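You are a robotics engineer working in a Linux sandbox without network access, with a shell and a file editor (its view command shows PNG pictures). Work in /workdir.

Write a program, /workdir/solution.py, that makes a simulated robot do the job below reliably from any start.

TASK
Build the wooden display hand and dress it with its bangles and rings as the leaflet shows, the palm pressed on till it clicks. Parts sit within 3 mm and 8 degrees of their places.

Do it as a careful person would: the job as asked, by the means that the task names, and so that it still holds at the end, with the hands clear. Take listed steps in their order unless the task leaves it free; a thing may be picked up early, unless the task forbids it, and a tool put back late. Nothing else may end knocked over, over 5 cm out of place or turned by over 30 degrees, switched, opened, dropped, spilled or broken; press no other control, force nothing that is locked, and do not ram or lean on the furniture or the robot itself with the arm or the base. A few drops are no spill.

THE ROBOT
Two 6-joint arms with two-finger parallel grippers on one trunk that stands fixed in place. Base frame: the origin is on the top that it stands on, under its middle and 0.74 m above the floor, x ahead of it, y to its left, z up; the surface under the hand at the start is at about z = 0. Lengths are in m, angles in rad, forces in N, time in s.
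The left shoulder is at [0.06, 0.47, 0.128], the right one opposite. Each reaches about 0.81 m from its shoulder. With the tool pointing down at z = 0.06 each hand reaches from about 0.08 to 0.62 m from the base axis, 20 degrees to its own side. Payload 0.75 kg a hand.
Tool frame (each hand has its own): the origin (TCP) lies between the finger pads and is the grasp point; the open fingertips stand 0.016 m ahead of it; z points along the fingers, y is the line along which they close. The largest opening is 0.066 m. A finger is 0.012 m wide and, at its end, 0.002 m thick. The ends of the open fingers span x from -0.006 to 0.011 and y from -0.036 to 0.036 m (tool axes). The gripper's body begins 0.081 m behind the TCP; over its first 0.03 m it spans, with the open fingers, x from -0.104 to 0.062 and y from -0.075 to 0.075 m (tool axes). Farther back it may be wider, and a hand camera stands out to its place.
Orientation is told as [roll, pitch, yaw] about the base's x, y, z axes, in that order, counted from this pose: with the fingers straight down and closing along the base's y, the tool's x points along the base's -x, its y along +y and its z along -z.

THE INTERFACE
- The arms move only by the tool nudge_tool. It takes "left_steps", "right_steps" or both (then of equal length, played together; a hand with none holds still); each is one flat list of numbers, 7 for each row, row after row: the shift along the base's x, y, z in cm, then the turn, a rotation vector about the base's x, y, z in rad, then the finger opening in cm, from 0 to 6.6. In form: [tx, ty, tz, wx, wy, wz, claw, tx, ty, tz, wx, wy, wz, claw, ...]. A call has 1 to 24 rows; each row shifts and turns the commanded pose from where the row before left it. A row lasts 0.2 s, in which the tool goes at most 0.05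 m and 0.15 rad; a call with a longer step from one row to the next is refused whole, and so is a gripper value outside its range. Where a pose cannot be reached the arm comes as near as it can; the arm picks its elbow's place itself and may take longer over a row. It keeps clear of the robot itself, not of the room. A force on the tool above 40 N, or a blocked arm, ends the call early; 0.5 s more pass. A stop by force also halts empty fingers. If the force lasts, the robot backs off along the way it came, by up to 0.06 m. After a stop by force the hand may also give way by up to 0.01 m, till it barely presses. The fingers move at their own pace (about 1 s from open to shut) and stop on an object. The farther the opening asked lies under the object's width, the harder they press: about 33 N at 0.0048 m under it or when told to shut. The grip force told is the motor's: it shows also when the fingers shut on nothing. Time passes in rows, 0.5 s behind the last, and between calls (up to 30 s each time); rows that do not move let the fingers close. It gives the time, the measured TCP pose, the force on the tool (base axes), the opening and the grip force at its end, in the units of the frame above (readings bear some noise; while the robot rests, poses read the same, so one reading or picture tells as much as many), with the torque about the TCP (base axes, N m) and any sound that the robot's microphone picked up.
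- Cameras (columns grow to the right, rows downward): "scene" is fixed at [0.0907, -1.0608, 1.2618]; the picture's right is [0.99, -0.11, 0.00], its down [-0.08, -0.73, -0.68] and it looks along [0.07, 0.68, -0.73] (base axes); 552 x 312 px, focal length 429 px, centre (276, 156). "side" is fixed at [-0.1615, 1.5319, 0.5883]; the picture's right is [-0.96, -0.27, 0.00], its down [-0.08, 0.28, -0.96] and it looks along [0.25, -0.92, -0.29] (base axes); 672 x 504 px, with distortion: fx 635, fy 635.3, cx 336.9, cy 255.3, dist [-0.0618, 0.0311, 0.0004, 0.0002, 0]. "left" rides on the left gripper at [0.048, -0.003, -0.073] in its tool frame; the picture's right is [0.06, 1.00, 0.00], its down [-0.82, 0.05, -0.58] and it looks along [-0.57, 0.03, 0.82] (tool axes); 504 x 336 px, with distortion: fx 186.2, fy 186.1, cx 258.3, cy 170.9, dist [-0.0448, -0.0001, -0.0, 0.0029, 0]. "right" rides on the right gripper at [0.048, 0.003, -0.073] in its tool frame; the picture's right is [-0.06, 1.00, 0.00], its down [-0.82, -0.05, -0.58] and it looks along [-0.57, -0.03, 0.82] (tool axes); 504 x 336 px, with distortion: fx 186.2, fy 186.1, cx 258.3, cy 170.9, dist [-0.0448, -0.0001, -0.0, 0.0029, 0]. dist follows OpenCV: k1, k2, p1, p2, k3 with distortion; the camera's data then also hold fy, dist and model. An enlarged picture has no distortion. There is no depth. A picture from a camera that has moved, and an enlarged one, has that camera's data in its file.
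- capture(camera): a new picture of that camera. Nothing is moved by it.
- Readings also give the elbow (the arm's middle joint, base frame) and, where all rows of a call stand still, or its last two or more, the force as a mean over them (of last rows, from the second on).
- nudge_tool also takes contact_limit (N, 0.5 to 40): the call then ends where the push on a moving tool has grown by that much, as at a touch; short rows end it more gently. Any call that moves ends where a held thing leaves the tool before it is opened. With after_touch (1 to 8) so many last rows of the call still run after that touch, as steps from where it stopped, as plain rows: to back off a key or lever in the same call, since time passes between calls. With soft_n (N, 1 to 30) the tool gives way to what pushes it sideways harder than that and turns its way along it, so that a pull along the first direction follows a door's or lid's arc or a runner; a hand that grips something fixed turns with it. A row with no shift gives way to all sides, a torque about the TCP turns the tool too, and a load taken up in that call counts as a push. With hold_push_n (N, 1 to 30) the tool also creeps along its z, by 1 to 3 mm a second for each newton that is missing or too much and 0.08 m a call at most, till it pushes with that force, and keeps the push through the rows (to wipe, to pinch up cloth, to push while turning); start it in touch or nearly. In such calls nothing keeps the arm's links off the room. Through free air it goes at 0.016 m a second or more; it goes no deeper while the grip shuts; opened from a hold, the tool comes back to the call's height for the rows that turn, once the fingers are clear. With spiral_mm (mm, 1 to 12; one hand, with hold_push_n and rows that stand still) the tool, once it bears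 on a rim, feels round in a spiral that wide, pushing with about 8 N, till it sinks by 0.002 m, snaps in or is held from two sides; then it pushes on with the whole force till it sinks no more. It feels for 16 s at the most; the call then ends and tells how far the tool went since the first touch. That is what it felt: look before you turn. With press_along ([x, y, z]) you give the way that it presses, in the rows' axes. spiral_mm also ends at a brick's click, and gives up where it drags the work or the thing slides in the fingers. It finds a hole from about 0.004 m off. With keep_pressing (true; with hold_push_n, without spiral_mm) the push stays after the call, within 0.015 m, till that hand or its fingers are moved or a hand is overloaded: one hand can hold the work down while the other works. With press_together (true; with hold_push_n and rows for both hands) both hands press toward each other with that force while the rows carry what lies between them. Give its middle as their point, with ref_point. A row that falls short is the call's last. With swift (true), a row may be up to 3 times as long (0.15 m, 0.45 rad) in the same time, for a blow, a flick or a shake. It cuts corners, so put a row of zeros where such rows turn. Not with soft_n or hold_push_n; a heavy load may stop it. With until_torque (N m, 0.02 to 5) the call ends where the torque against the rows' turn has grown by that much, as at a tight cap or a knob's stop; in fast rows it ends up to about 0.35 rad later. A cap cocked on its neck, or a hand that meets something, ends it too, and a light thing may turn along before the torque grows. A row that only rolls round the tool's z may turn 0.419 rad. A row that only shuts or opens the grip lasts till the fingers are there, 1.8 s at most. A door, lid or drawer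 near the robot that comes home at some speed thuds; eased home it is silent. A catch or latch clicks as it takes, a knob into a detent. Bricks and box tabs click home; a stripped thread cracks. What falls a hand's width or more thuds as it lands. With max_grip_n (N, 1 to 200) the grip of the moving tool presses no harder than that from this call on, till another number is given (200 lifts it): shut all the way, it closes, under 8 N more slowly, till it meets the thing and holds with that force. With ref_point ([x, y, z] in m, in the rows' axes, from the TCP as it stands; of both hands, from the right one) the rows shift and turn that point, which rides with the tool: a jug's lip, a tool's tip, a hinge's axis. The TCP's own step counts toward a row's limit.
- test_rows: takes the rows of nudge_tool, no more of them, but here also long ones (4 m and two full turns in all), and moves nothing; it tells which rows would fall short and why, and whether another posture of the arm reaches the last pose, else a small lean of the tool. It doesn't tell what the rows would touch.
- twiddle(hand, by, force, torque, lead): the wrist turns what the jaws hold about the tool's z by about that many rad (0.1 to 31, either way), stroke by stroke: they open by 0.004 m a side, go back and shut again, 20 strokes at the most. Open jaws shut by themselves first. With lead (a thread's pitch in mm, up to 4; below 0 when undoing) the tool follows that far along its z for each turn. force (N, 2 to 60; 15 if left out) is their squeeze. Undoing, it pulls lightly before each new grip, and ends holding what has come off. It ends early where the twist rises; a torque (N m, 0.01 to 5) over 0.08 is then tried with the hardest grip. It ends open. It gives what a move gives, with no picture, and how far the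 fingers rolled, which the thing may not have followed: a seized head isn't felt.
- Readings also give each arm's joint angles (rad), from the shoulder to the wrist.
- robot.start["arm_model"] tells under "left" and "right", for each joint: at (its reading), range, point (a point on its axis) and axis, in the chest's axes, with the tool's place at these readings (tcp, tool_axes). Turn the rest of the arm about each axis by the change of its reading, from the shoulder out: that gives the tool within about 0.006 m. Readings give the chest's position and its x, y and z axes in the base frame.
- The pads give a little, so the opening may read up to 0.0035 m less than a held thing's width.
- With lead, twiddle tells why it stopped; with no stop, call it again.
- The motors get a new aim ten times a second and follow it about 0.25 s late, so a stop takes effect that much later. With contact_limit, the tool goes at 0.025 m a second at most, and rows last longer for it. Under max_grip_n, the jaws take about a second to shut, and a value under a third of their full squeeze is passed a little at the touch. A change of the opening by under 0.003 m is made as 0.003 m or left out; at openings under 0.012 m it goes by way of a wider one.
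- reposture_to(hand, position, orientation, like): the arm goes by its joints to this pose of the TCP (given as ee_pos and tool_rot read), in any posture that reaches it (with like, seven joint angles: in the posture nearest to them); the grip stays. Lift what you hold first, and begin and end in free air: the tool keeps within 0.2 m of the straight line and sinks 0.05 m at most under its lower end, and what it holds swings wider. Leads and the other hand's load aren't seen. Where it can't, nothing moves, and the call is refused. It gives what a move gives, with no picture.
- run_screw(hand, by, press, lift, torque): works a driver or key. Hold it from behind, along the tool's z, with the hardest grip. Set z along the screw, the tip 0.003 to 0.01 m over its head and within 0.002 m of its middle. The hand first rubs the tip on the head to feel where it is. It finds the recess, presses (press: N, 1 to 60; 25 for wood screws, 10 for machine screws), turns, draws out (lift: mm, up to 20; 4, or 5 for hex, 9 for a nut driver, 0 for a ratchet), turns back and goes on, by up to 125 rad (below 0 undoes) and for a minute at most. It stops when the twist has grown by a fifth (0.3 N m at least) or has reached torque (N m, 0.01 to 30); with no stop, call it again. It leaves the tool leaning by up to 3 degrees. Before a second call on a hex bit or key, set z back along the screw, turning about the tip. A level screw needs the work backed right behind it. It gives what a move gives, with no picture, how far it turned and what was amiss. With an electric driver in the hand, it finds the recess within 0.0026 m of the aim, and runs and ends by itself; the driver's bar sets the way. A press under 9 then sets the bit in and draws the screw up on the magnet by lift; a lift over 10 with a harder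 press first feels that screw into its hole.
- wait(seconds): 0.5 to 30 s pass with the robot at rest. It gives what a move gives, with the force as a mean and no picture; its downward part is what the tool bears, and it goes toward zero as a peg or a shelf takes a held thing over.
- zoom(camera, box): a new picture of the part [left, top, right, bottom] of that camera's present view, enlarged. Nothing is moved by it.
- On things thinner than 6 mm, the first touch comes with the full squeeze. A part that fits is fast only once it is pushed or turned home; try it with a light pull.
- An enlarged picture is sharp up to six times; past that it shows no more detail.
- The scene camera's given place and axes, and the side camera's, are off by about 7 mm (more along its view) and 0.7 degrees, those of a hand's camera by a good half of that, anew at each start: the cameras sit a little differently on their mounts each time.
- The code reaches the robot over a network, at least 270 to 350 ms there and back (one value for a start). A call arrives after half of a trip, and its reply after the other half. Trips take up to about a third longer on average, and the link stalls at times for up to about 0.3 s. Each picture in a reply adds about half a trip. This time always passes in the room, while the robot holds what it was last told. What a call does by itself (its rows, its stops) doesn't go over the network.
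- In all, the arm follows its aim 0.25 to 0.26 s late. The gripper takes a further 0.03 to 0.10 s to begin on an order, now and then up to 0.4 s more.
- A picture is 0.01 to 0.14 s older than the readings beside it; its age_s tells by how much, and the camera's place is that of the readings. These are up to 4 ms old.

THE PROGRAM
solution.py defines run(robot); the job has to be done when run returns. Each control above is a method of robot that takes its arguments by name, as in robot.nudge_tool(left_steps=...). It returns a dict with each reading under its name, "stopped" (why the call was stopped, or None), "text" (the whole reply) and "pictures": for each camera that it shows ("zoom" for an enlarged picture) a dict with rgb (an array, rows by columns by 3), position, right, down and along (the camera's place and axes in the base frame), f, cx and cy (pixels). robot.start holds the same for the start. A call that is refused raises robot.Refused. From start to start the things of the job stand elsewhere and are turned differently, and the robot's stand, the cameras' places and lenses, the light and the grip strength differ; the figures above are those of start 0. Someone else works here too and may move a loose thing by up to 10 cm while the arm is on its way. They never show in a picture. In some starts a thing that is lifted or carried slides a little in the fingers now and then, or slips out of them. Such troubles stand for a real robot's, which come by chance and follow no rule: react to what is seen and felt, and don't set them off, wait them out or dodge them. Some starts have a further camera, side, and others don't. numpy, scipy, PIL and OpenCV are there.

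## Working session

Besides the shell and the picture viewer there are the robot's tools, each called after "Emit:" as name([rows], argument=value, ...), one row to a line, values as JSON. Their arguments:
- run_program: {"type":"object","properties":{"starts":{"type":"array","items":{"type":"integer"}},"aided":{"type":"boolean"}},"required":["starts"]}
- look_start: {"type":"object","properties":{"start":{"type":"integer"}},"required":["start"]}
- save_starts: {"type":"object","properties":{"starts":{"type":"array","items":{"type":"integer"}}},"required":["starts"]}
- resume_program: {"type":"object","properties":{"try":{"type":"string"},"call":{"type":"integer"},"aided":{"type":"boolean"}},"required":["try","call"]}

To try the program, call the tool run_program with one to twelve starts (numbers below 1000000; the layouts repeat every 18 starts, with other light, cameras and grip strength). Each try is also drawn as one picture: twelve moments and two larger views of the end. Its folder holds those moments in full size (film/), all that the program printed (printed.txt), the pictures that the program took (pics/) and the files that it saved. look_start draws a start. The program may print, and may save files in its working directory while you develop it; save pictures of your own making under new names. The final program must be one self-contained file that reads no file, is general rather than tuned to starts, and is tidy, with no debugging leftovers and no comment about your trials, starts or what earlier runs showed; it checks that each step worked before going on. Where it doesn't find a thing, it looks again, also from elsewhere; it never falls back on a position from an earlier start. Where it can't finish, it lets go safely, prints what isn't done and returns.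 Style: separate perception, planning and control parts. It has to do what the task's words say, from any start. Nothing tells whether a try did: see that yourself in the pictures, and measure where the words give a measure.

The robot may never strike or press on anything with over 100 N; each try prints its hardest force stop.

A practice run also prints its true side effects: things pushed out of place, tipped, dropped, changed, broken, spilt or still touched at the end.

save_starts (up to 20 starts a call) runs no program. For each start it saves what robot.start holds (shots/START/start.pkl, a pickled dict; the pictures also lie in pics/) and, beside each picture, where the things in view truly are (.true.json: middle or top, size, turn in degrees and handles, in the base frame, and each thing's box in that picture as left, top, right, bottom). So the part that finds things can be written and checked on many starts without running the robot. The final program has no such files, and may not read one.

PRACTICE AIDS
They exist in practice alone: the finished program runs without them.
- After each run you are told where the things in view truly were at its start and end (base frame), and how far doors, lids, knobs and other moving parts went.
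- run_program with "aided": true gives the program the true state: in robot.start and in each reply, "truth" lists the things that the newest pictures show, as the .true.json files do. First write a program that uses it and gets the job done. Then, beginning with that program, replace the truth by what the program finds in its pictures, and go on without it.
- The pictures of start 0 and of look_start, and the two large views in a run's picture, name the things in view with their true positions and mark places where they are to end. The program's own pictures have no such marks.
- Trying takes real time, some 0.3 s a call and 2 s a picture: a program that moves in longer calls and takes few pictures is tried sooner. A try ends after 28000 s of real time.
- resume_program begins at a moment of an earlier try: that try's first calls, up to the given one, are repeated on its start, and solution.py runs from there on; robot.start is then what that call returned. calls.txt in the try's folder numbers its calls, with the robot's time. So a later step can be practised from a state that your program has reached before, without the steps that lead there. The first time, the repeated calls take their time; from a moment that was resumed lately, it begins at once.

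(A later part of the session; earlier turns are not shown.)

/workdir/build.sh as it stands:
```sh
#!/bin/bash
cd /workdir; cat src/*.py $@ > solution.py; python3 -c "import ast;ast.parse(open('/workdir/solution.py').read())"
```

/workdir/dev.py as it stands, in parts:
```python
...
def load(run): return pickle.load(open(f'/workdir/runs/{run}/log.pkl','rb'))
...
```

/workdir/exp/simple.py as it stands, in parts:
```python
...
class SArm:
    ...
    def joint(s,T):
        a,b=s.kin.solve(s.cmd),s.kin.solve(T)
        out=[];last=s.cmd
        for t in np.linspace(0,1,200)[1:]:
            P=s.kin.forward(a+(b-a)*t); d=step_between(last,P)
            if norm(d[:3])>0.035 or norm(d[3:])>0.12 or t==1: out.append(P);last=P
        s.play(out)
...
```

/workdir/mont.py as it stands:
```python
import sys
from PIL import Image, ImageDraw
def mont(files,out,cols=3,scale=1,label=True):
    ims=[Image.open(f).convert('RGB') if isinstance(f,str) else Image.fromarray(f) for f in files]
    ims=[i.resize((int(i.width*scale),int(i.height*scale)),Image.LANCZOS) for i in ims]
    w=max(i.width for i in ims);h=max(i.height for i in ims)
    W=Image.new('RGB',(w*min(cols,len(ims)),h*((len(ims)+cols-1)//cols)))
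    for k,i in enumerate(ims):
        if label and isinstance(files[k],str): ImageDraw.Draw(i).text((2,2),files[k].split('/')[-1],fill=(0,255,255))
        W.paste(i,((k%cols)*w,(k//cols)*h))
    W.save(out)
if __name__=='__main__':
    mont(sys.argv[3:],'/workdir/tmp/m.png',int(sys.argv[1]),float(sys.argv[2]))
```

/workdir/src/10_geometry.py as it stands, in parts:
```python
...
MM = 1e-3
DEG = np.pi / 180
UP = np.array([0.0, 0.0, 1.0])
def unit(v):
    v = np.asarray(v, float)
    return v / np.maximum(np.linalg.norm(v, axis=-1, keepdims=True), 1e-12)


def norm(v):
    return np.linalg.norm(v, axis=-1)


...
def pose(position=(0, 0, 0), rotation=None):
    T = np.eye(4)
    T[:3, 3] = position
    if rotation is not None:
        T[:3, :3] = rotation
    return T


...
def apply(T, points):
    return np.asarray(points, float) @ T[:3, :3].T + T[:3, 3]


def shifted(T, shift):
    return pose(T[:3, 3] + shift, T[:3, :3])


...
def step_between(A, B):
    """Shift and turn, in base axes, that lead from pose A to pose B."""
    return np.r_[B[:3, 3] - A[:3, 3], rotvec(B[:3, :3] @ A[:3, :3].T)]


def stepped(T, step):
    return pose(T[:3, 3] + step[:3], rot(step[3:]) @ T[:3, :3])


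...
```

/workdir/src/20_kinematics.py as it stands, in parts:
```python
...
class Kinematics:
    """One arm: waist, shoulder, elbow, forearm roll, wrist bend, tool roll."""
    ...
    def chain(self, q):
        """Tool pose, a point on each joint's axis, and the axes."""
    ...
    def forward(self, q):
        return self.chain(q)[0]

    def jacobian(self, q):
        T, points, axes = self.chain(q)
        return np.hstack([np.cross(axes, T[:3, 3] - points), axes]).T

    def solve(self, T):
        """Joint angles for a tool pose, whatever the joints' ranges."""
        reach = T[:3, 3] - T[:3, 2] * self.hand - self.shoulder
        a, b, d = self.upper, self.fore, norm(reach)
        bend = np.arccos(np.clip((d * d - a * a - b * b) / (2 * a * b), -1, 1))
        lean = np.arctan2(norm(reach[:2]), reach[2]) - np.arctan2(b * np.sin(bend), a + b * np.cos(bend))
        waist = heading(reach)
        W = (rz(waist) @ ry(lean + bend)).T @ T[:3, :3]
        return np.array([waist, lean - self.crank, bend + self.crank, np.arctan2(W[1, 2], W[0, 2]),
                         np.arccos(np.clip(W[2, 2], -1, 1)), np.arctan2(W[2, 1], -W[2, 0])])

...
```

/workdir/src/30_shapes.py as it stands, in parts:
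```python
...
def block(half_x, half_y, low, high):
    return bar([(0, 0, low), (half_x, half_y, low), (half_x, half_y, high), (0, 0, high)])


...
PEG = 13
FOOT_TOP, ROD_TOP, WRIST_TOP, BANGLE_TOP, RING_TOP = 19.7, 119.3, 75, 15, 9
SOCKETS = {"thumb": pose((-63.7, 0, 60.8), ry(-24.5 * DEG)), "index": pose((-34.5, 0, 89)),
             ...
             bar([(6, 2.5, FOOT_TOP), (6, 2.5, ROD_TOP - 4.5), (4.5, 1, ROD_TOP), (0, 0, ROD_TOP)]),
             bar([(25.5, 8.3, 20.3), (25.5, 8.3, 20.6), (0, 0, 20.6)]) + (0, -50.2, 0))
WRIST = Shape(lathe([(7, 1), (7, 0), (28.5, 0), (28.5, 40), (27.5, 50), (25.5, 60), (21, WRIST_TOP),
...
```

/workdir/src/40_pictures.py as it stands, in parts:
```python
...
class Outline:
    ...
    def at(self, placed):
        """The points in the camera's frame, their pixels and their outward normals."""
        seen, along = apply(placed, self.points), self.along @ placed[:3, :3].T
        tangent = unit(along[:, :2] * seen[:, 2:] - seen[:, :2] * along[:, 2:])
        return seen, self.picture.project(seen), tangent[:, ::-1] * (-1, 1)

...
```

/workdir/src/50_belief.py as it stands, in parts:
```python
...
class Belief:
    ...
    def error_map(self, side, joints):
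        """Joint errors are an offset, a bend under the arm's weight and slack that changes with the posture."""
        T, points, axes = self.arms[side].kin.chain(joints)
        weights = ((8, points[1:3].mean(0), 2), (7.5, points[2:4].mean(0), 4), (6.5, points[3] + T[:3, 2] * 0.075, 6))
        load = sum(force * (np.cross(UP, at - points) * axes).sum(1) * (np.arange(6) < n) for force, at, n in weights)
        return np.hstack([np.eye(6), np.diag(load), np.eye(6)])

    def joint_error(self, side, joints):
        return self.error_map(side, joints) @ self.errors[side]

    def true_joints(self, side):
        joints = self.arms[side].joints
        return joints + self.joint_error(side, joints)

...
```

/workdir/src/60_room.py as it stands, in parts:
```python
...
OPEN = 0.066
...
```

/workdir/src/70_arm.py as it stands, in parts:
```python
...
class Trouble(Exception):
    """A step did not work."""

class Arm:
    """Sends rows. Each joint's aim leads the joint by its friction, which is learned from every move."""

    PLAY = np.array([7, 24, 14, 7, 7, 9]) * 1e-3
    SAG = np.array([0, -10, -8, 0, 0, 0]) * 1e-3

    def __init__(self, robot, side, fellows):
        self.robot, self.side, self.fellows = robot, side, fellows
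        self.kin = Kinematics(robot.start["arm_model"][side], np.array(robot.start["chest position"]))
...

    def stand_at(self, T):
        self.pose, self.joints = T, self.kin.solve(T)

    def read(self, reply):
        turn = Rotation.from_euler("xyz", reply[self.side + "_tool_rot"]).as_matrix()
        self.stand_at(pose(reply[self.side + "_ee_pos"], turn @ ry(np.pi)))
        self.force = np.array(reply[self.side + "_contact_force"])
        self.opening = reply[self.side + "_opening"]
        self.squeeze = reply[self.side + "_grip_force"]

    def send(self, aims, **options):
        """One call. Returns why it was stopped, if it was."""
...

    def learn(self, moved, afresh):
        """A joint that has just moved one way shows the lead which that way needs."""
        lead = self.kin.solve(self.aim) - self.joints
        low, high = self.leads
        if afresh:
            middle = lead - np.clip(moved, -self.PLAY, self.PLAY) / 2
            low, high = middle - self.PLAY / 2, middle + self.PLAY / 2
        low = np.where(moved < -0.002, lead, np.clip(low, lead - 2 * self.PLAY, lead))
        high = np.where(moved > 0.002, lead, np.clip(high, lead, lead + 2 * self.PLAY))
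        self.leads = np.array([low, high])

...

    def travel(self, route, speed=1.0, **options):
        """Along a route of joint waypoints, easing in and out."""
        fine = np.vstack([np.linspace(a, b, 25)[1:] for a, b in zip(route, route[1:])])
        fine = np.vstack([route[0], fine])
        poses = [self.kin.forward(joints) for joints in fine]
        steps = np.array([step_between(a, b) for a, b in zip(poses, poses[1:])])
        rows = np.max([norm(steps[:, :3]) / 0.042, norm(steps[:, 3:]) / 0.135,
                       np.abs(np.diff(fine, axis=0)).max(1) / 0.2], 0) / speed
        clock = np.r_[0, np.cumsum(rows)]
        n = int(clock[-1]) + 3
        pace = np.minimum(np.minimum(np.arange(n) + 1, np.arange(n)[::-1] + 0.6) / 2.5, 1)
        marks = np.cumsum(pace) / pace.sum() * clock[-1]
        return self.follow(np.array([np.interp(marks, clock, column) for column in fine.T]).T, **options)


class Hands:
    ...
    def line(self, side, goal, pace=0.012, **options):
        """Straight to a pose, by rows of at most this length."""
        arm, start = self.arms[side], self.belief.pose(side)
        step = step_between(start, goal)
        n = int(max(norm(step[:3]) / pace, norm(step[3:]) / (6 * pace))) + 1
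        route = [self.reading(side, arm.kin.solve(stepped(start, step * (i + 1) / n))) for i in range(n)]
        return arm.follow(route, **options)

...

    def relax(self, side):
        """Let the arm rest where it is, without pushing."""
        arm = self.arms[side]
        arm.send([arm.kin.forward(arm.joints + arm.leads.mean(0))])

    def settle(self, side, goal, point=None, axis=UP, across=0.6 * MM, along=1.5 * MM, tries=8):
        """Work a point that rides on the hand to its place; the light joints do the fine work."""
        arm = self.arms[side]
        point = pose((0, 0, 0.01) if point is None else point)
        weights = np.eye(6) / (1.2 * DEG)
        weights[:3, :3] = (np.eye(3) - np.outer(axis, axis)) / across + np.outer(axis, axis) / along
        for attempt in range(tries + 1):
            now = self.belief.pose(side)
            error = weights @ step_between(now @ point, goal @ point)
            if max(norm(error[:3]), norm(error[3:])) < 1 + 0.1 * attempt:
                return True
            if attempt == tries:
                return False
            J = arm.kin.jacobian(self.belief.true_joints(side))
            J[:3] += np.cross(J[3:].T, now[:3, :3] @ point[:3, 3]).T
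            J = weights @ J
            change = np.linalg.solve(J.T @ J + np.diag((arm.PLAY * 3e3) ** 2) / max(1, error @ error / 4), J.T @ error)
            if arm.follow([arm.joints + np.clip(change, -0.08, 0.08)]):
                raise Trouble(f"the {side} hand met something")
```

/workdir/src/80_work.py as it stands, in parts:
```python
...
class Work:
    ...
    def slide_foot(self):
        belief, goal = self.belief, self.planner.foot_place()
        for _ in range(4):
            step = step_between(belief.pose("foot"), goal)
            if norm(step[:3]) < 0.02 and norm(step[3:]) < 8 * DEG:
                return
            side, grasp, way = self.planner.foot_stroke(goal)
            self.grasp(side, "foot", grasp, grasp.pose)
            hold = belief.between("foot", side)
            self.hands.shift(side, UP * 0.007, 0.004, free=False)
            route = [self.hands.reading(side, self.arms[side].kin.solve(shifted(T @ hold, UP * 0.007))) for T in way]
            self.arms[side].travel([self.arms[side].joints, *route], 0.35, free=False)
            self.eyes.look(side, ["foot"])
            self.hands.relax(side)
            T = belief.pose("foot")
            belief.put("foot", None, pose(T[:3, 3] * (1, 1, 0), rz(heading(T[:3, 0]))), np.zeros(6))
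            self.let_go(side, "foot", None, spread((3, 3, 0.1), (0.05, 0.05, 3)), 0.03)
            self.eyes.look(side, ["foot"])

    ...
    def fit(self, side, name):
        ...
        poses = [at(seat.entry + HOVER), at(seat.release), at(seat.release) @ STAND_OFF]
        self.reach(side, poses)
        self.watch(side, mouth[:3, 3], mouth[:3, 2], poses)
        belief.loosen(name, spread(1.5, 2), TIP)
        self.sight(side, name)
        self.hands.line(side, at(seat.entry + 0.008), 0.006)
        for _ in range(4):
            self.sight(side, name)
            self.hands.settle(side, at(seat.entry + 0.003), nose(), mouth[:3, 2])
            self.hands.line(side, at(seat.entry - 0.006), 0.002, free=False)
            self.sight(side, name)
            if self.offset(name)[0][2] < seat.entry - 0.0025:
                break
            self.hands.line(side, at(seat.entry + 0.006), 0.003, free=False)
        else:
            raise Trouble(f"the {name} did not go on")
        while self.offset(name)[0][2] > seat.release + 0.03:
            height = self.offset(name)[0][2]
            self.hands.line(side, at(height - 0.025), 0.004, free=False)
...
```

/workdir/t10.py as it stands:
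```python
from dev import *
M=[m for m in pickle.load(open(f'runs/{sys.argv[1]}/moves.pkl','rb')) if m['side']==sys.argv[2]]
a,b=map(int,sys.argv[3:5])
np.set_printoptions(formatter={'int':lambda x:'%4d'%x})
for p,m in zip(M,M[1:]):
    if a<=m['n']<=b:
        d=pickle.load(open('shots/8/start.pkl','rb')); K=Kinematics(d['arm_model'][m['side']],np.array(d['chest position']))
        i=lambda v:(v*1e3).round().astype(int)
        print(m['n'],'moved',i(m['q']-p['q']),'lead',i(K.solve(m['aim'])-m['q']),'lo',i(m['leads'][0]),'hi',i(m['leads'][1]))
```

```bash
cd /workdir && python3 - <<'E'
s=open('src/20_kinematics.py').read()
s=s.replace('''    def solve(self, T):''','''    def burden(self, q):
        """About the torque that the arm's weight puts on each joint."""
        T, points, axes = self.chain(q)
        weights = ((8, points[1:3].mean(0), 2), (7.5, points[2:4].mean(0), 4), (6.5, points[3] + T[:3, 2] * 0.075, 6))
        return sum(force * (np.cross(UP, at - points) * axes).sum(1) * (np.arange(6) < n) for force, at, n in weights)

    def solve(self, T):''')
open('src/20_kinematics.py','w').write(s)
s=open('src/50_belief.py').read()
a=s.index("        T, points, axes = self.arms[side].kin.chain(joints)\n        weights"); b=s.index("    def joint_error")
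s=s[:a]+"        return np.hstack([np.eye(6), np.diag(self.arms[side].kin.burden(joints)), np.eye(6)])\n\n"+s[b:]
open('src/50_belief.py','w').write(s)
E
cat > t11.py <<'E'
from dev import *
d=pickle.load(open('shots/8/start.pkl','rb'))
for side in('right','left'):
    M=[m for m in pickle.load(open(f'runs/{sys.argv[1]}/moves.pkl','rb')) if m['side']==side]
    K=Kinematics(d['arm_model'][side],np.array(d['chest position']))
    A=[];y=[];jj=[];mv=[]
    for p,m in zip(M,M[1:]):
        moved=m['q']-p['q']; lead=K.solve(m['aim'])-m['q']; w=np.sign(moved); L=K.burden(m['q'])
        b=np.hstack([np.diag(L),np.diag(w),np.diag(w*abs(L)),np.linalg.inv(K.jacobian(m['q']))@np.block([[np.eye(3),np.zeros((3,3))],[np.zeros((3,3)),K.forward(m['q'])[:3,:3]]])])
        for j in range(6):
            if abs(moved[j])>0.007: A.append(b[j]); y.append(lead[j]*1e3); jj.append(j); mv.append(abs(moved[j]))
    A,y,jj,mv=map(np.array,(A,y,jj,mv)); w=np.ones(len(y))
    for it in range(8):
        x=np.linalg.solve((A.T*w)@A/4+np.eye(24)/400,(A.T*w)@y/4); r=y-A@x; w=1/(1+(r/4)**2)
    print(side,len(y)); print(x.reshape(4,6).round(1))
    for j in range(6):
        sg=A[np.arange(len(y)),6+j]
        print(j,[ '%d: %.1f/%.1f'%(k.sum(),np.median((r*sg)[k]),1.48*np.median(abs(r[k]))) for lo,hi in((0,.015),(.015,.04),(.04,.2),(.2,9)) for k in [(jj==j)&(mv>lo)&(mv<=hi)] if k.any()])
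E
python3 t11.py 009_start8
```

```text
right 296
[[ 0.  -4.  -2.3  0.  -5.  -0. ]
 [ 2.6  5.9 11.  -0.1  3.1  1.5]
 [ 0.   2.2 -1.2 32.2 -1.1  0. ]
 [ 0.2  0.9 -2.9  5.3  4.1  0.4]]
0 ['7: 0.4/5.0', '4: 0.0/3.8', '1: 1.0/1.5', '12: -0.2/3.3']
1 ['8: 0.8/1.8', '11: -0.2/2.4', '19: 0.6/3.2', '10: -0.7/2.7']
2 ['12: 1.2/2.7', '24: 0.2/2.0', '15: -0.6/2.7', '12: 0.1/2.7']
3 ['20: -0.4/3.5', '12: 0.0/3.1', '6: 0.7/2.2', '6: 1.7/3.2']
4 ['8: -0.8/5.5', '18: 0.5/3.3', '34: 0.4/3.4', '9: -0.0/4.3']
5 ['17: -0.8/2.3', '12: -0.7/4.8', '8: 0.9/7.2', '11: 3.6/6.9']
left 82
[[  0.   -3.8  -2.9 -10.4 -14.9  -0. ]
 [  2.    8.8  21.7   0.7   1.1   4.2]
 [  0.    1.5  -5.2  15.6   5.9  -0. ]
 [ -0.1  -0.1  -0.5  -1.3  -1.5   3.7]]
0 ['2: -0.2/0.2', '3: 2.2/3.2', '6: -0.5/2.7']
1 ['2: 0.8/4.4', '2: -1.7/4.1', '2: -0.7/1.0', '8: 0.1/1.1']
2 ['1: -1.0/1.5', '2: -3.4/5.0', '4: 0.6/4.8', '8: 1.2/3.1']
3 ['5: 0.1/0.6', '2: 0.7/1.1', '2: 0.2/0.3', '4: -0.0/1.8']
4 ['3: -0.2/1.7', '1: -7.3/10.8', '9: 0.4/2.8', '4: -0.4/1.6']
5 ['1: -5.5/8.2', '3: 1.2/3.8', '8: 0.7/5.5']
```

```bash
cd /workdir
python3 - <<'E'
s=open('src/70_arm.py').read()
a=s.index('class Arm:'); b=s.index('    def stand_at')
s=s[:a]+'''class Friction:
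    """How far each joint's aim has to lead it, for its sag and its friction. A Kalman filter learns it."""

    LOCAL = 0.004

    def __init__(self, kin):
        self.kin = kin
        self.values = np.r_[0, -4, -2.5, -5, -8, 0, 2.3, 7, 8, 1, 2.5, 2.5, 0, 1.9, 0.3, 20, 1, 0, np.zeros(6)] * 1e-3
        self.cov = np.diag(np.r_[0, 1, 1, 5, 5, 0, 1, 3, 3, 1, 1.5, 1.5, 0, 0.6, 0.8, 8, 2, 0, np.full(6, 4)] * 1e-3) ** 2

    def terms(self, joints, ways):
        burden = self.kin.burden(joints)
        return np.hstack([np.diag(burden), np.diag(ways), np.diag(ways * np.abs(burden)), np.eye(6)])

    def lead(self, joints, ways):
        return self.terms(joints, ways) @ self.values

    def learn(self, joints, ways, lead, travel):
        """The joints that have just moved show the lead which their way needs."""
        self.cov[-6:, -6:] += np.eye(6) * self.LOCAL ** 2 * min(travel / 0.5 + 0.01, 1)
        for terms, seen in zip(self.terms(joints, ways)[ways != 0], lead[ways != 0]):
            gap = seen - terms @ self.values
            gain = self.cov @ terms / (terms @ self.cov @ terms + 0.0025 ** 2 + 0.1 * gap ** 2)
            self.values = self.values + gain * gap
            self.cov = self.cov - np.outer(gain, terms @ self.cov)


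class Arm:
    """Turns the joints' waypoints into rows and keeps the readings."""

    def __init__(self, robot, side, fellows):
        self.robot, self.side, self.fellows = robot, side, fellows
        self.kin = Kinematics(robot.start["arm_model"][side], np.array(robot.start["chest position"]))
        self.friction = Friction(self.kin)
        self.read(robot.start)
        self.claw = min(self.opening, OPEN)
        self.aim = self.kin.forward(self.joints - (0, 0.010, 0.008, 0, 0, 0))

'''+s[b:]
a=s.index('    def learn(self, moved'); b=s.index('    def travel')
s=s[:a]+'''    def lead(self):
        return self.kin.solve(self.aim) - self.joints

    def relax(self):
        """Rest where the arm is, without pushing."""
        self.send([self.kin.forward(self.joints + self.friction.lead(self.joints, np.zeros(6)))])

    def follow(self, waypoints, rest=1, free=True, **options):
        """One row for each waypoint. A joint that keeps its way keeps at least the lead that it has."""
        start, lead = self.joints, self.lead()
        push, pushed = lead - self.friction.lead(start, np.zeros(6)), np.zeros(6)
        aims, last = [], start
        for joints in waypoints:
            ways = np.sign(joints - last) * (np.abs(joints - last) > 0.0012)
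            sag = self.friction.lead(joints, np.zeros(6))
            needed = self.friction.lead(joints, np.ones(6)) - sag
            kept = ways * push * (np.abs(joints - start) < 0.03)
            push = np.where(ways != 0, ways * np.maximum(needed, kept), push)
            last = np.where(ways != 0, joints, last)
            aim, before = self.kin.forward(last + sag + push), aims[-1] if aims else self.aim
            step = step_between(before, aim)
            n = int(max(norm(step[:3]) / 0.049, norm(step[3:]) / 0.148)) + 1
            aims += [stepped(before, step * (i + 1) / n) for i in range(n)]
        aims += aims[-1:] * rest
        for part in np.array_split(aims, -(-len(aims) // 24)):
            if self.send(part, **options):
                return self.reply["stopped"]
        if free:
            moved = self.joints - (waypoints[-7] if len(waypoints) > 7 else start)
            ways = np.sign(moved) * (np.abs(moved) > 0.005) * (moved * push > 0)
            self.friction.learn(self.joints, ways, self.lead(), np.abs(self.joints - start).max())
        return None

'''.replace("push, pushed = lead - self.friction.lead(start, np.zeros(6)), np.zeros(6)","push = lead - self.friction.lead(start, np.zeros(6))")+s[b:]
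a=s.index('    def relax(self, side)'); b=s.index('    def settle')
s=s[:a]+s[b:]
a=s.index('    def settle')
s=s[:a]+'''    def levers(self, side, point):
        """How the joints shift and turn a point that rides on the hand."""
        J = self.arms[side].kin.jacobian(self.belief.true_joints(side))
        J[:3] += np.cross(J[3:].T, self.belief.pose(side)[:3, :3] @ point).T
        return J

    def settle(self, side, goal, point, axis=UP, across=0.5 * MM, along=1.8 * MM, tries=8):
        """Work a point that rides on the hand to its place; the light joints do the fine work."""
        arm = self.arms[side]
        weights = np.eye(6) / (1.3 * DEG)
        weights[:3, :3] = (np.eye(3) - np.outer(axis, axis)) / across + np.outer(axis, axis) / along
        for attempt in range(tries + 1):
            error = weights @ step_between(self.belief.pose(side) @ pose(point), goal @ pose(point))
            if max(norm(error[:3]), norm(error[3:])) < 1 + 0.1 * attempt:
                return True
            if attempt == tries:
                return False
            J = weights @ self.levers(side, point)
            reluctance = np.diag(np.square([120, 150, 120, 30, 30, 30])) / max(1, error @ error / 9)
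            change = np.linalg.solve(J.T @ J + reluctance, J.T @ error)
            if arm.follow([arm.joints + np.clip(0.85 * change, -0.08, 0.08)]):
                raise Trouble(f"the {side} hand met something")

    def dip(self, side, goal, point, axis, gap, depth):
        """Enter a hole with the shoulder joint alone, so that no other joint jerks the point aside."""
        way = self.levers(side, point)[:3, 1]
        rate = -way @ axis
        self.settle(side, shifted(goal, -way * gap / rate), point, unit(way))
        gap = (apply(self.belief.pose(side), point) - apply(goal, point)) @ axis
        arm = self.arms[side]
        return arm.follow(np.linspace(arm.joints, arm.joints + np.eye(6)[1] * (gap + depth) / rate, 5)[1:], free=False)


'''
open('src/70_arm.py','w').write(s)
s=open('src/80_work.py').read()
s=s.replace("self.hands.relax(side)","self.arms[side].relax()")
s=s.replace('''            self.hands.settle(side, at(seat.entry + 0.003), nose(), mouth[:3, 2])
            self.hands.line(side, at(seat.entry - 0.006), 0.002, free=False)
''','''            self.hands.dip(side, at(seat.entry), nose(), mouth[:3, 2], 0.004, 0.007)
''')
open('src/80_work.py','w').write(s)
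s=open('src/30_shapes.py').read()
s=s.replace("= 19.7, 119.3, 75, 15, 9","= 20, 119.7, 75, 15, 9").replace("(25.5, 8.3, 20.3), (25.5, 8.3, 20.6), (0, 0, 20.6)","(25.5, 8.3, 20.6), (25.5, 8.3, 20.9), (0, 0, 20.9)")
open('src/30_shapes.py','w').write(s)
E
./build.sh exp/rig.py exp/e5.py
```

```text
(no output)
```

Emit:
run_program(starts=[8,5], aided=true)

```text
start 8: the program crashed; ended at 2 s after 1 calls; force stops 0; side effects: none; picture: runs/010_start8/film.png
truly, at the start (base frame, m): display foot middle [0.272, -0.022, 0.06], turned 114.0 degrees; wooden wrist middle [0.139, -0.184, 0.038], turned 77.0 degrees; resin bangle middle [0.231, -0.367, 0.008], turned -142.0 degrees; resin bangle middle [0.368, -0.48, 0.008], turned -122.0 degrees; resin bangle middle [0.49, -0.232, 0.008], turned -73.0 degrees; wooden thumb middle [0.407, 0.013, 0.032], turned -65.0 degrees; medium wooden finger middle [0.262, 0.271, 0.049], turned -110.0 degrees; long wooden finger middle [0.233, 0.19, 0.056], turned -110.0 degrees; medium wooden finger middle [0.205, 0.109, 0.049], turned -110.0 degrees; short wooden finger middle [0.248, 0.231, 0.041], turned -110.0 degrees; band ring middle [0.178, 0.21, 0.023], turned -110.0 degrees; band ring middle [0.154, 0.144, 0.023], turned -110.0 degrees; band ring middle [0.201, 0.276, 0.023], turned -110.0 degrees; wooden palm middle [0.341, -0.218, 0.015], turned -160.0 degrees; peg board middle [0.202, 0.202, 0.012], turned -110.0 degrees; leaflet middle [0.57, 0.189, 0.133], turned -88.0 degrees
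truly, at the end (base frame, m): display foot middle [0.272, -0.022, 0.06], turned 114.0 degrees; wooden wrist middle [0.139, -0.184, 0.038], turned 77.0 degrees; resin bangle middle [0.231, -0.367, 0.008], turned -142.0 degrees; resin bangle middle [0.368, -0.48, 0.008], turned -122.0 degrees; resin bangle middle [0.49, -0.232, 0.008], turned -73.0 degrees; wooden thumb middle [0.407, 0.013, 0.032], turned -65.0 degrees; medium wooden finger middle [0.262, 0.271, 0.049], turned -110.0 degrees; long wooden finger middle [0.233, 0.19, 0.056], turned -110.0 degrees; medium wooden finger middle [0.205, 0.109, 0.049], turned -110.0 degrees; short wooden finger middle [0.248, 0.231, 0.041], turned -110.0 degrees; band ring middle [0.178, 0.21, 0.023], turned -110.0 degrees; band ring middle [0.154, 0.144, 0.023], turned -110.0 degrees; band ring middle [0.201, 0.276, 0.023], turned -110.0 degrees; wooden palm middle [0.341, -0.218, 0.015], turned -160.0 degrees; peg board middle [0.202, 0.202, 0.012], turned -110.0 degrees; leaflet middle [0.57, 0.189, 0.133], turned -88.0 degrees
True
Traceback (most recent call last):
  File "solution.py", line 1539, in run
    H.shift(s,UP*0.05,0.03); W.park(s)
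    ~~~~~~~^^^^^^^^^^^^^^^^
  File "solution.py", line 1270, in shift
    return self.line(side, shifted(self.belief.pose(side), shift), pace, **options)
           ~~~~~~~~~^^^^^^^^^^^^^^^^^^^^^^^^^^^^^^^^^^^^^^^^^^^^^^^^^^^^^^^^^^^^^^^
  File "solution.py", line 1267, in line
    return arm.follow(route, **options)
           ~~~~~~~~~~^^^^^^^^^^^^^^^^^^
  File "solution.py", line 1219, in follow
    if self.send(part, **options):
       ~~~~~~~~~^^^^^^^^^^^^^^^^^
  File "solution.py", line 1523, in _s
    MOVES.append(dict(n=TAP[0].n,side=self.side,aim=self.aim,q=self.joints,F=self.force,T=self.reply[self.side+'_torque'],leads=self.leads.copy()))
                                                                                                                                ^^^^^^^^^^
AttributeError: 'Arm' object has no attribute 'leads'. Did you mean: 'lead'?

start 5: the program crashed; ended at 2 s after 1 calls; force stops 0; side effects: none; picture: runs/010_start5/film.png
truly, at the start (base frame, m): display foot middle [0.185, -0.065, 0.06], turned 97.0 degrees; wooden wrist middle [0.234, -0.205, 0.038], turned -51.0 degrees; resin bangle middle [0.052, -0.318, 0.008], turned 128.0 degrees; resin bangle middle [0.245, -0.323, 0.008], turned -88.0 degrees; resin bangle middle [0.389, -0.204, 0.008], turned 6.0 degrees; wooden thumb middle [0.325, 0.06, 0.032], turned -42.0 degrees; medium wooden finger middle [0.171, 0.287, 0.049], turned -76.0 degrees; long wooden finger middle [0.192, 0.203, 0.056], turned -76.0 degrees; medium wooden finger middle [0.214, 0.12, 0.049], turned -76.0 degrees; short wooden finger middle [0.181, 0.245, 0.041], turned -76.0 degrees; band ring middle [0.135, 0.189, 0.023], turned -76.0 degrees; band ring middle [0.152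, 0.121, 0.023], turned -76.0 degrees; band ring middle [0.117, 0.256, 0.023], turned -76.0 degrees; wooden palm middle [0.011, -0.127, 0.015], turned 22.0 degrees; leaflet middle [0.518, 0.241, 0.133], turned -98.0 degrees; peg board middle [0.16, 0.195, 0.012], turned -76.0 degrees
truly, at the end (base frame, m): display foot middle [0.185, -0.065, 0.06], turned 97.0 degrees; wooden wrist middle [0.234, -0.205, 0.038], turned -51.0 degrees; resin bangle middle [0.052, -0.318, 0.008], turned 128.0 degrees; resin bangle middle [0.245, -0.323, 0.008], turned -88.0 degrees; resin bangle middle [0.389, -0.204, 0.008], turned 6.0 degrees; wooden thumb middle [0.325, 0.06, 0.032], turned -42.0 degrees; medium wooden finger middle [0.171, 0.287, 0.049], turned -76.0 degrees; long wooden finger middle [0.192, 0.203, 0.056], turned -76.0 degrees; medium wooden finger middle [0.214, 0.12, 0.049], turned -76.0 degrees; short wooden finger middle [0.181, 0.245, 0.041], turned -76.0 degrees; band ring middle [0.135, 0.189, 0.023], turned -76.0 degrees; band ring middle [0.152, 0.121, 0.023], turned -76.0 degrees; band ring middle [0.117, 0.256, 0.023], turned -76.0 degrees; wooden palm middle [0.011, -0.127, 0.015], turned 22.0 degrees; leaflet middle [0.518, 0.241, 0.133], turned -98.0 degrees; peg board middle [0.16, 0.195, 0.012], turned -76.0 degrees
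True
Traceback (most recent call last):
  File "solution.py", line 1539, in run
    H.shift(s,UP*0.05,0.03); W.park(s)
    ~~~~~~~^^^^^^^^^^^^^^^^
  File "solution.py", line 1270, in shift
    return self.line(side, shifted(self.belief.pose(side), shift), pace, **options)
           ~~~~~~~~~^^^^^^^^^^^^^^^^^^^^^^^^^^^^^^^^^^^^^^^^^^^^^^^^^^^^^^^^^^^^^^^
  File "solution.py", line 1267, in line
    return arm.follow(route, **options)
           ~~~~~~~~~~^^^^^^^^^^^^^^^^^^
  File "solution.py", line 1219, in follow
    if self.send(part, **options):
       ~~~~~~~~~^^^^^^^^^^^^^^^^^
  File "solution.py", line 1523, in _s
    MOVES.append(dict(n=TAP[0].n,side=self.side,aim=self.aim,q=self.joints,F=self.force,T=self.reply[self.side+'_torque'],leads=self.leads.copy()))
                                                                                                                                ^^^^^^^^^^
AttributeError: 'Arm' object has no attribute 'leads'. Did you mean: 'lead'?
```

```bash
cd /workdir && sed -i 's/,leads=self.leads.copy()/,leads=np.array([self.friction.lead(self.joints,k*np.ones(6)) for k in(-1,1)])/' exp/rig.py && ./build.sh exp/rig.py exp/e5.py
```

```text
(no output)
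```

Emit:
run_program(starts=[8], aided=true)

```text
start 8: the program crashed; ended at 383 s after 249 calls; force stops 1, the hardest at 45 N; side effects: show palm is still touched; picture: runs/011_start8/film.png
truly, at the start (base frame, m): display foot middle [0.272, -0.022, 0.06], turned 114.0 degrees; wooden wrist middle [0.139, -0.184, 0.038], turned 77.0 degrees; resin bangle middle [0.231, -0.367, 0.008], turned -142.0 degrees; resin bangle middle [0.368, -0.48, 0.008], turned -122.0 degrees; resin bangle middle [0.49, -0.232, 0.008], turned -73.0 degrees; wooden thumb middle [0.407, 0.013, 0.032], turned -65.0 degrees; medium wooden finger middle [0.262, 0.271, 0.049], turned -110.0 degrees; long wooden finger middle [0.233, 0.19, 0.056], turned -110.0 degrees; medium wooden finger middle [0.205, 0.109, 0.049], turned -110.0 degrees; short wooden finger middle [0.248, 0.231, 0.041], turned -110.0 degrees; band ring middle [0.178, 0.21, 0.023], turned -110.0 degrees; band ring middle [0.154, 0.144, 0.023], turned -110.0 degrees; band ring middle [0.201, 0.276, 0.023], turned -110.0 degrees; wooden palm middle [0.341, -0.218, 0.015], turned -160.0 degrees; peg board middle [0.202, 0.202, 0.012], turned -110.0 degrees; leaflet middle [0.57, 0.189, 0.133], turned -88.0 degrees
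truly, at the end (base frame, m): display foot middle [0.267, 0.012, 0.065], turned 73.0 degrees; wooden wrist middle [0.269, 0.012, 0.063], turned 40.0 degrees; resin bangle middle [0.266, 0.014, 0.033], turned -113.0 degrees; resin bangle middle [0.27, 0.012, 0.048], turned -18.0 degrees; resin bangle middle [0.27, 0.011, 0.063], turned -49.0 degrees; wooden thumb middle [0.407, 0.013, 0.032], turned -65.0 degrees; medium wooden finger middle [0.262, 0.271, 0.049], turned -110.0 degrees; long wooden finger middle [0.233, 0.19, 0.056], turned -110.0 degrees; medium wooden finger middle [0.205, 0.109, 0.049], turned -110.0 degrees; short wooden finger middle [0.248, 0.231, 0.041], turned -110.0 degrees; band ring middle [0.178, 0.21, 0.023], turned -110.0 degrees; band ring middle [0.154, 0.144, 0.023], turned -110.0 degrees; band ring middle [0.201, 0.276, 0.023], turned -110.0 degrees; wooden palm middle [0.269, -0.006, 0.146], turned 75.0 degrees; peg board middle [0.202, 0.202, 0.012], turned -110.0 degrees; leaflet middle [0.57, 0.189, 0.133], turned -88.0 degrees
19, 0.141], 94.0, 0)] [ 1.4 -0.   0.6]
  [244] 374s r _run_module_as_main._run_code rows 8 F [ 0.9  1.8 32.5] lead [   1   47 -134    2  147    0] op 0.0/26
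time: 374. {'stopped': None, 'time': 374.2, 'pictures': {}}
    [245] l palm: ok sup 0.91 sh 0.97 sur 0.2 d [-0.   0.1 -0.1] -> [ 1.4  0.1 95.5] [0.2 0.4 1.7]
PRESS 25 0.05024558715052696 [([0.261, -0.019, 0.141], 94.0, 0)] [1.4 0.1 0.5]
  [246] 377s r _run_module_as_main._run_code rows 8 F [ 0.1  1.9 36.7] lead [   2   53 -146    1  161   -1] op 0.0/26
time: 377. {'stopped': None, 'time': 377.1, 'pictures': {}}
    [247] l palm: ok sup 0.92 sh 0.97 sur 0.2 d [-0.1 -0.2 -0. ] -> [ 1.3 -0.2 95.5] [0.2 0.5 1.6]
PRESS 30 -0.06599576666432849 [([0.261, -0.019, 0.141], 94.0, 0)] [ 1.3 -0.2  0.5]
  [248] 380s r _run_module_as_main._run_code rows 6 F [ -6.2 -12.6  -5.7] lead [   4   54 -273   -1  206    0] op 0.0/26
===== thumb
  [249] REPLY stopped in row 9 (right hand): the force on the tool passed its limit at 45 N (the readings are from after the stop); the commanded pose is now the measured one ['stops so far: 1, the hardest at 45 N', 'stopped in row 9 (right hand): the force on the tool passed its limit at 45 N (the readings are from after the stop); the commanded pose is now the measured one']
  [249] 382s r reach.go.travel rows 12 F [-11.9  -6.   -4.8] lead [0 0 0 0 0 0] op 46.2/4
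Traceback (most recent call last):
  File "solution.py", line 1549, in run
    s=W.take(name); W.fit(s,name); print('TRUE',tr(name.split()[-1] if name not in FINGERS else 'finger'),tr('foot'),'offset',W.offset(name)[0]/MM)
  File "solution.py", line 1392, in take
    self.grasp(side, name, grasp, hold)
    ~~~~~~~~~~^^^^^^^^^^^^^^^^^^^^^^^^^
  File "solution.py", line 1347, in grasp
    self.reach(side, [at(0) @ STAND_OFF, at(0)])
    ~~~~~~~~~~^^^^^^^^^^^^^^^^^^^^^^^^^^^^^^^^^^
  File "solution.py", line 1329, in reach
    self.hands.go(side, joints[0])
    ~~~~~~~~~~~~~^^^^^^^^^^^^^^^^^
  File "solution.py", line 1259, in go
    raise Trouble(f"the {side} arm was stopped on its way: {stopped}")
<run_path>.Trouble: the right arm was stopped on its way: stopped in row 9 (right hand): the force on the tool passed its limit at 45 N (the readings are from after the stop); the commanded pose is now the measured one
```

```bash
cd /workdir && sed -n '/===== palm/,$p' runs/011_start8/printed.txt | grep -v "^    " | cut -c1-170 | sed -n 1,62p; grep " NO " runs/011_start8/printed.txt | grep -v "sh 0.[01]" | cut -c1-100
```

```text
===== palm
  [183] 272s r reach.go.travel rows 14 F [ -8.6 -12.3  -3.5] lead [ -4   7 -25   3   9   8] op 44.5/0
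  [184] 275s r reach.go.travel rows 13 F [-8.7 -6.5  0.4] lead [ -2  -1 -14   4   0   4] op 44.5/0
  [186] 278s r take.grasp.line rows 4 F [13.3  9.3 -0.9] lead [  3 -33  -4   6  -5   1] op 28.6/0
  [188] 279s r take.grasp.settle rows 2 F [1.3 0.8 3.1] lead [ 1  3 -6  6 -2 -1] op 28.6/0
  [189] 281s r take.grasp.settle rows 2 F [4.5 2.4 4.2] lead [ 1  3 -7  6 -3  1] op 28.6/0
  [190] 283s r take.grasp.line rows 6 F [10.9  9.2 -1.3] lead [  1 -35   1   7  -9   1] op 28.6/0
  [191] 284s r take.grasp.grip rows 1 F [11.4  9.6  0.2] lead [  0 -28  -3   3  -9   5] op 21.6/33
  [192] 286s r take.shift.line rows 7 F [-2.  -0.5 -6.1] lead [  1 -38 -18   4   3   7] op 21.6/33
  [193] 288s r take.shift.line rows 4 F [-1.3 -0.8 -6.9] lead [  1 -37 -20   5   7   4] op 21.6/33
  [195] 293s r reach.go.travel rows 18 F [ 5.  10.8 -3.3] lead [  6 -31  -5  -9   1  -2] op 21.6/33
  [196] 297s r reach.go.travel rows 18 F [ 0.2  9.8 -5.6] lead [  4 -22  -4  -9   7   5] op 21.6/33
  [197] 302s l watch.go.travel rows 16 F [-1.1  8.1  0.5] lead [  6   0 -13   6  -2  -2] op 66.1/0
  OFFSET palm before [-1.7 -0.3 52.2] now [-3.7 -1.  49.1] tilt [ 1.3 -0.2] entry 25
  [200] 304s r fit.line rows 5 F [-0.7  2.6  3.8] lead [ -1  10  -5 -11  15  15] op 21.6/34
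  OFFSET palm before [-0.5  0.9 31.3] now [-1.   0.5 31.4] tilt [ 0.7 -0. ] entry 25
  [203] 307s r fit.dip.settle rows 2 F [-1.8 -0.3  3.4] lead [ -1   8  -6 -11  11  17] op 21.6/33
  [204] 308s r fit.dip.settle rows 2 F [ 1.6 -3.2  2.1] lead [ -1   3  -6 -11   8  11] op 21.6/33
  [205] 309s r fit.dip.settle rows 2 F [-1.1  0.2  0.2] lead [  0   3  -6 -14  16  15] op 21.6/33
  [206] 311s r fit.dip.settle rows 2 F [0.2 2.8 1.2] lead [ 4  3 -7 -9 16 12] op 21.6/32
  [207] 312s r fit.dip rows 5 F [1.7 0.1 3.2] lead [ 3  6 -7 -9  8  6] op 21.6/32
  OFFSET palm before [ 0.2 -0.2 19. ] now [-0.5 -0.5 19.3] tilt [ 1.  -0.1] entry 25
  [210] 316s r fit.line rows 9 F [1.4 1.5 5.6] lead [  1  16  -4 -11  15  12] op 21.6/33
  OFFSET palm before [1.2 1.1 2.4] now [0.3 0.5 2.5] tilt [-0.6  0.1] entry 25
  [213] 319s r fit.line rows 3 F [-2.2 -6.3  9.7] lead [-3 20 -5 -8 -4  5] op 21.6/34
  OFFSET palm before [1.  0.5 1.8] now [0.7 0.3 1.9] tilt [-0.6  0.3] entry 25
  [216] 322s r fit.line rows 3 F [-5.5 -4.8 10.8] lead [-1 23 -2 -2 -9  2] op 21.6/33
  OFFSET palm before [ 1.2 -0.1  1.7] now [ 0.8 -0.2  1.6] tilt [-0.4 -0. ] entry 25
  [219] 325s r fit.let_go.grip rows 1 F [-1.3 -1.3 -0.4] lead [  0  24  -3  -1 -10   6] op 29.4/0
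  [220] 327s r fit.let_go.line rows 8 F [ 0.6  9.5 -5.6] lead [ -1 -13  -8  -3  10   7] op 29.7/0
TRUE [([0.261, -0.018, 0.143], 94.0, 0)] [([0.26, -0.005, 0.06], 92.0, 0)] offset [1.1 0.1 1.6]
  [222] 333s l park.go.travel rows 20 F [ 6.5 -0.5  4.5] lead [ -1 -17  -4  -1  -2   0] op 66.1/0
  [223] 338s r reach.go.travel rows 24 F [ 6.7 16.3  7.6] lead [  0 -36  -1   3  -2   5] op 0.0/25
  [224] 343s l watch.go.travel rows 16 F [-0.2 -1.8  3. ] lead [  1   2  -3  13 -12  10] op 66.1/0
  [225] 347s l watch.go.travel rows 16 F [0.4 0.  2.6] lead [ 1 -4  1  9 -9  2] op 66.1/0
  [227] 349s r _run_code.line rows 4 F [ 6.4 14.   5.1] lead [  1 -29  -9   5   3  -7] op 0.0/26
  [228] 350s r _run_code.settle rows 2 F [0.2 0.4 4.9] lead [ 1  1 -6  3  0 -4] op 0.0/26
  [229] 352s r _run_code.settle rows 2 F [-0.9 -5.4 -0.2] lead [  1   2 -10   3   6  -4] op 0.0/26
  [230] 353s r _run_code.settle rows 2 F [-2.7 -4.9 -5.9] lead [  0 -33  -7   3  -4  -4] op 0.0/26
  [231] 354s r _run_code.settle rows 2 F [ 5.8 13.5  5.4] lead [  1 -32 -11   0   4  -5] op 0.0/26
  [232] 355s r _run_code.settle rows 2 F [ 2.7  5.3 -0.7] lead [  1 -32 -13  -6   5   4] op 0.0/26
  [233] 357s r _run_code.settle rows 2 F [ 0.5  0.7 -3. ] lead [  1 -32 -11  -3  -4   2] op 0.0/25
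  [234] 358s r _run_code.settle rows 2 F [4.5 9.3 2. ] lead [  1 -30 -13   1   0   3] op 0.0/26
  [235] 360s r _run_code.line rows 5 F [ 6.  13.1  6.9] lead [  1 -21 -11   0   5   2] op 0.0/26
  [236] 362s r _run_module_as_main._run_code rows 8 F [ 3.9 10.7  9.5] lead [  1 -10 -31   0  28   2] op 0.0/26
time: 362. {'stopped': None, 'time': 362.3, 'pictures': {}}
PRESS 5 0.09109536108575789 [([0.261, -0.019, 0.142], 93.0, 0)] [1.8 0.  1.8]
  [238] 365s r _run_module_as_main._run_code rows 8 F [ 5.9 10.2 15.6] lead [  1   7 -62  -1  64   2] op 0.0/26
time: 365. {'stopped': None, 'time': 365.2, 'pictures': {}}
PRESS 10 -0.0945574461846399 [([0.261, -0.019, 0.142], 94.0, 0)] [ 2.  -0.1  1.8]
  [240] 368s r _run_module_as_main._run_code rows 8 F [ 4.3  6.9 21.1] lead [  1  24 -91   1  97   1] op 0.0/26
time: 368. {'stopped': None, 'time': 368.2, 'pictures': {}}
PRESS 15 0.002951924836319675 [([0.261, -0.018, 0.142], 94.0, 0)] [2.1 0.  1.7]
  [242] REPLY None ['heard: snap']
  [242] 371s r _run_module_as_main._run_code rows 8 F [ 1.9  5.5 27. ] lead [   2   39 -121    0  131    3] op 0.0/26
time: 371. {'stopped': None, 'time': 371.2, 'heard': 'snap', 'pictures': {}}
PRESS 20 -1.1147355750173171 [([0.261, -0.019, 0.141], 94.0, 0)] [ 1.4 -0.   0.6]
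  [244] 374s r _run_module_as_main._run_code rows 8 F [ 0.9  1.8 32.5] lead [   1   47 -134    2  147    0] op 0.0/26
time: 374. {'stopped': None, 'time': 374.2, 'pictures': {}}
PRESS 25 0.05024558715052696 [([0.261, -0.019, 0.141], 94.0, 0)] [1.4 0.1 0.5]
  [246] 377s r _run_module_as_main._run_code rows 8 F [ 0.1  1.9 36.7] lead [   2   53 -146    1  161   -1] op 0.0/26
time: 377. {'stopped': None, 'time': 377.1, 'pictures': {}}
```

```bash
cd /workdir && cat > t12.py <<'E'
from dev import *
M=[m for m in pickle.load(open(f'runs/{sys.argv[1]}/moves.pkl','rb')) if m['side']==sys.argv[2]]
a,b=map(int,sys.argv[3:5]); d=pickle.load(open('shots/8/start.pkl','rb')); K=Kinematics(d['arm_model'][sys.argv[2]],np.array(d['chest position']))
f=lambda s:f'{(s[:3]/MM).round(1)} {(s[3:]/DEG).round(1)}'
for p,m in zip(M,M[1:]):
    if a<=m['n']<=b: print(m['n'],'moved',f(step_between(K.forward(p['q']),K.forward(m['q']))),'aim',f(step_between(p['aim'],m['aim'])),m['q'].round(2))
E
python3 t12.py 011_start8 right 234 249; python3 mont.py 3 1 runs/011_start8/v0{201,202,221,243}.png runs/011_start8/film/11*
```

```text
234 moved [0.9 1.  0.7] [ 0.4 -0.4  0.1] aim [0.3 0.8 0.2] [ 0.2 -0.1  0. ] [ 1.16  0.37  1.14 -0.01  1.44  0.03]
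235 moved [-0.3 -0.3 -1.6] [ 1.1  0.  -0.2] aim [-0.3 -0.7 -6.5] [ 0.3  0.3 -0.1] [ 1.16  0.35  1.18 -0.    1.4   0.03]
236 moved [-0.  -0.1 -0.2] [ 0.7 -0.3  0. ] aim [0. 0. 0.] [0. 0. 0.] [ 1.16  0.34  1.2  -0.01  1.38  0.03]
238 moved [ 0.  -0.1 -0.2] [ 1.2 -0.5  0. ] aim [0. 0. 0.] [0. 0. 0.] [ 1.16  0.32  1.23 -0.    1.34  0.03]
240 moved [-0.1 -0.3 -0.1] [ 1.1 -0.6 -0. ] aim [0. 0. 0.] [0. 0. 0.] [ 1.16  0.31  1.26 -0.01  1.31  0.03]
242 moved [ 0.4 -0.7 -1.2] [ 1.  -0.4  0. ] aim [0. 0. 0.] [0. 0. 0.] [ 1.16  0.29  1.29 -0.    1.28  0.03]
244 moved [-0.1 -0.1 -0. ] [ 0.5 -0.3 -0.1] aim [0. 0. 0.] [0. 0. 0.] [ 1.16  0.28  1.3  -0.01  1.26  0.03]
246 moved [ 0.1 -0.1 -0.1] [ 0.5 -0.1 -0.1] aim [0. 0. 0.] [0. 0. 0.] [ 1.16  0.28  1.31 -0.01  1.25  0.04]
248 moved [-0.9 -3.3 19.8] [-4.3  2.  -0. ] aim [ 0.  0. 60.] [0. 0. 0.] [ 1.16  0.33  1.15 -0.    1.43  0.03]
249 moved [ 34.8  38.3 -29.9] [17.1  1.1 19.8] aim [ 34.9  34.2 -86.3] [16.4  1.3 19.8] [ 1.01  0.37  1.26  0.34  1.11 -0.54]
```

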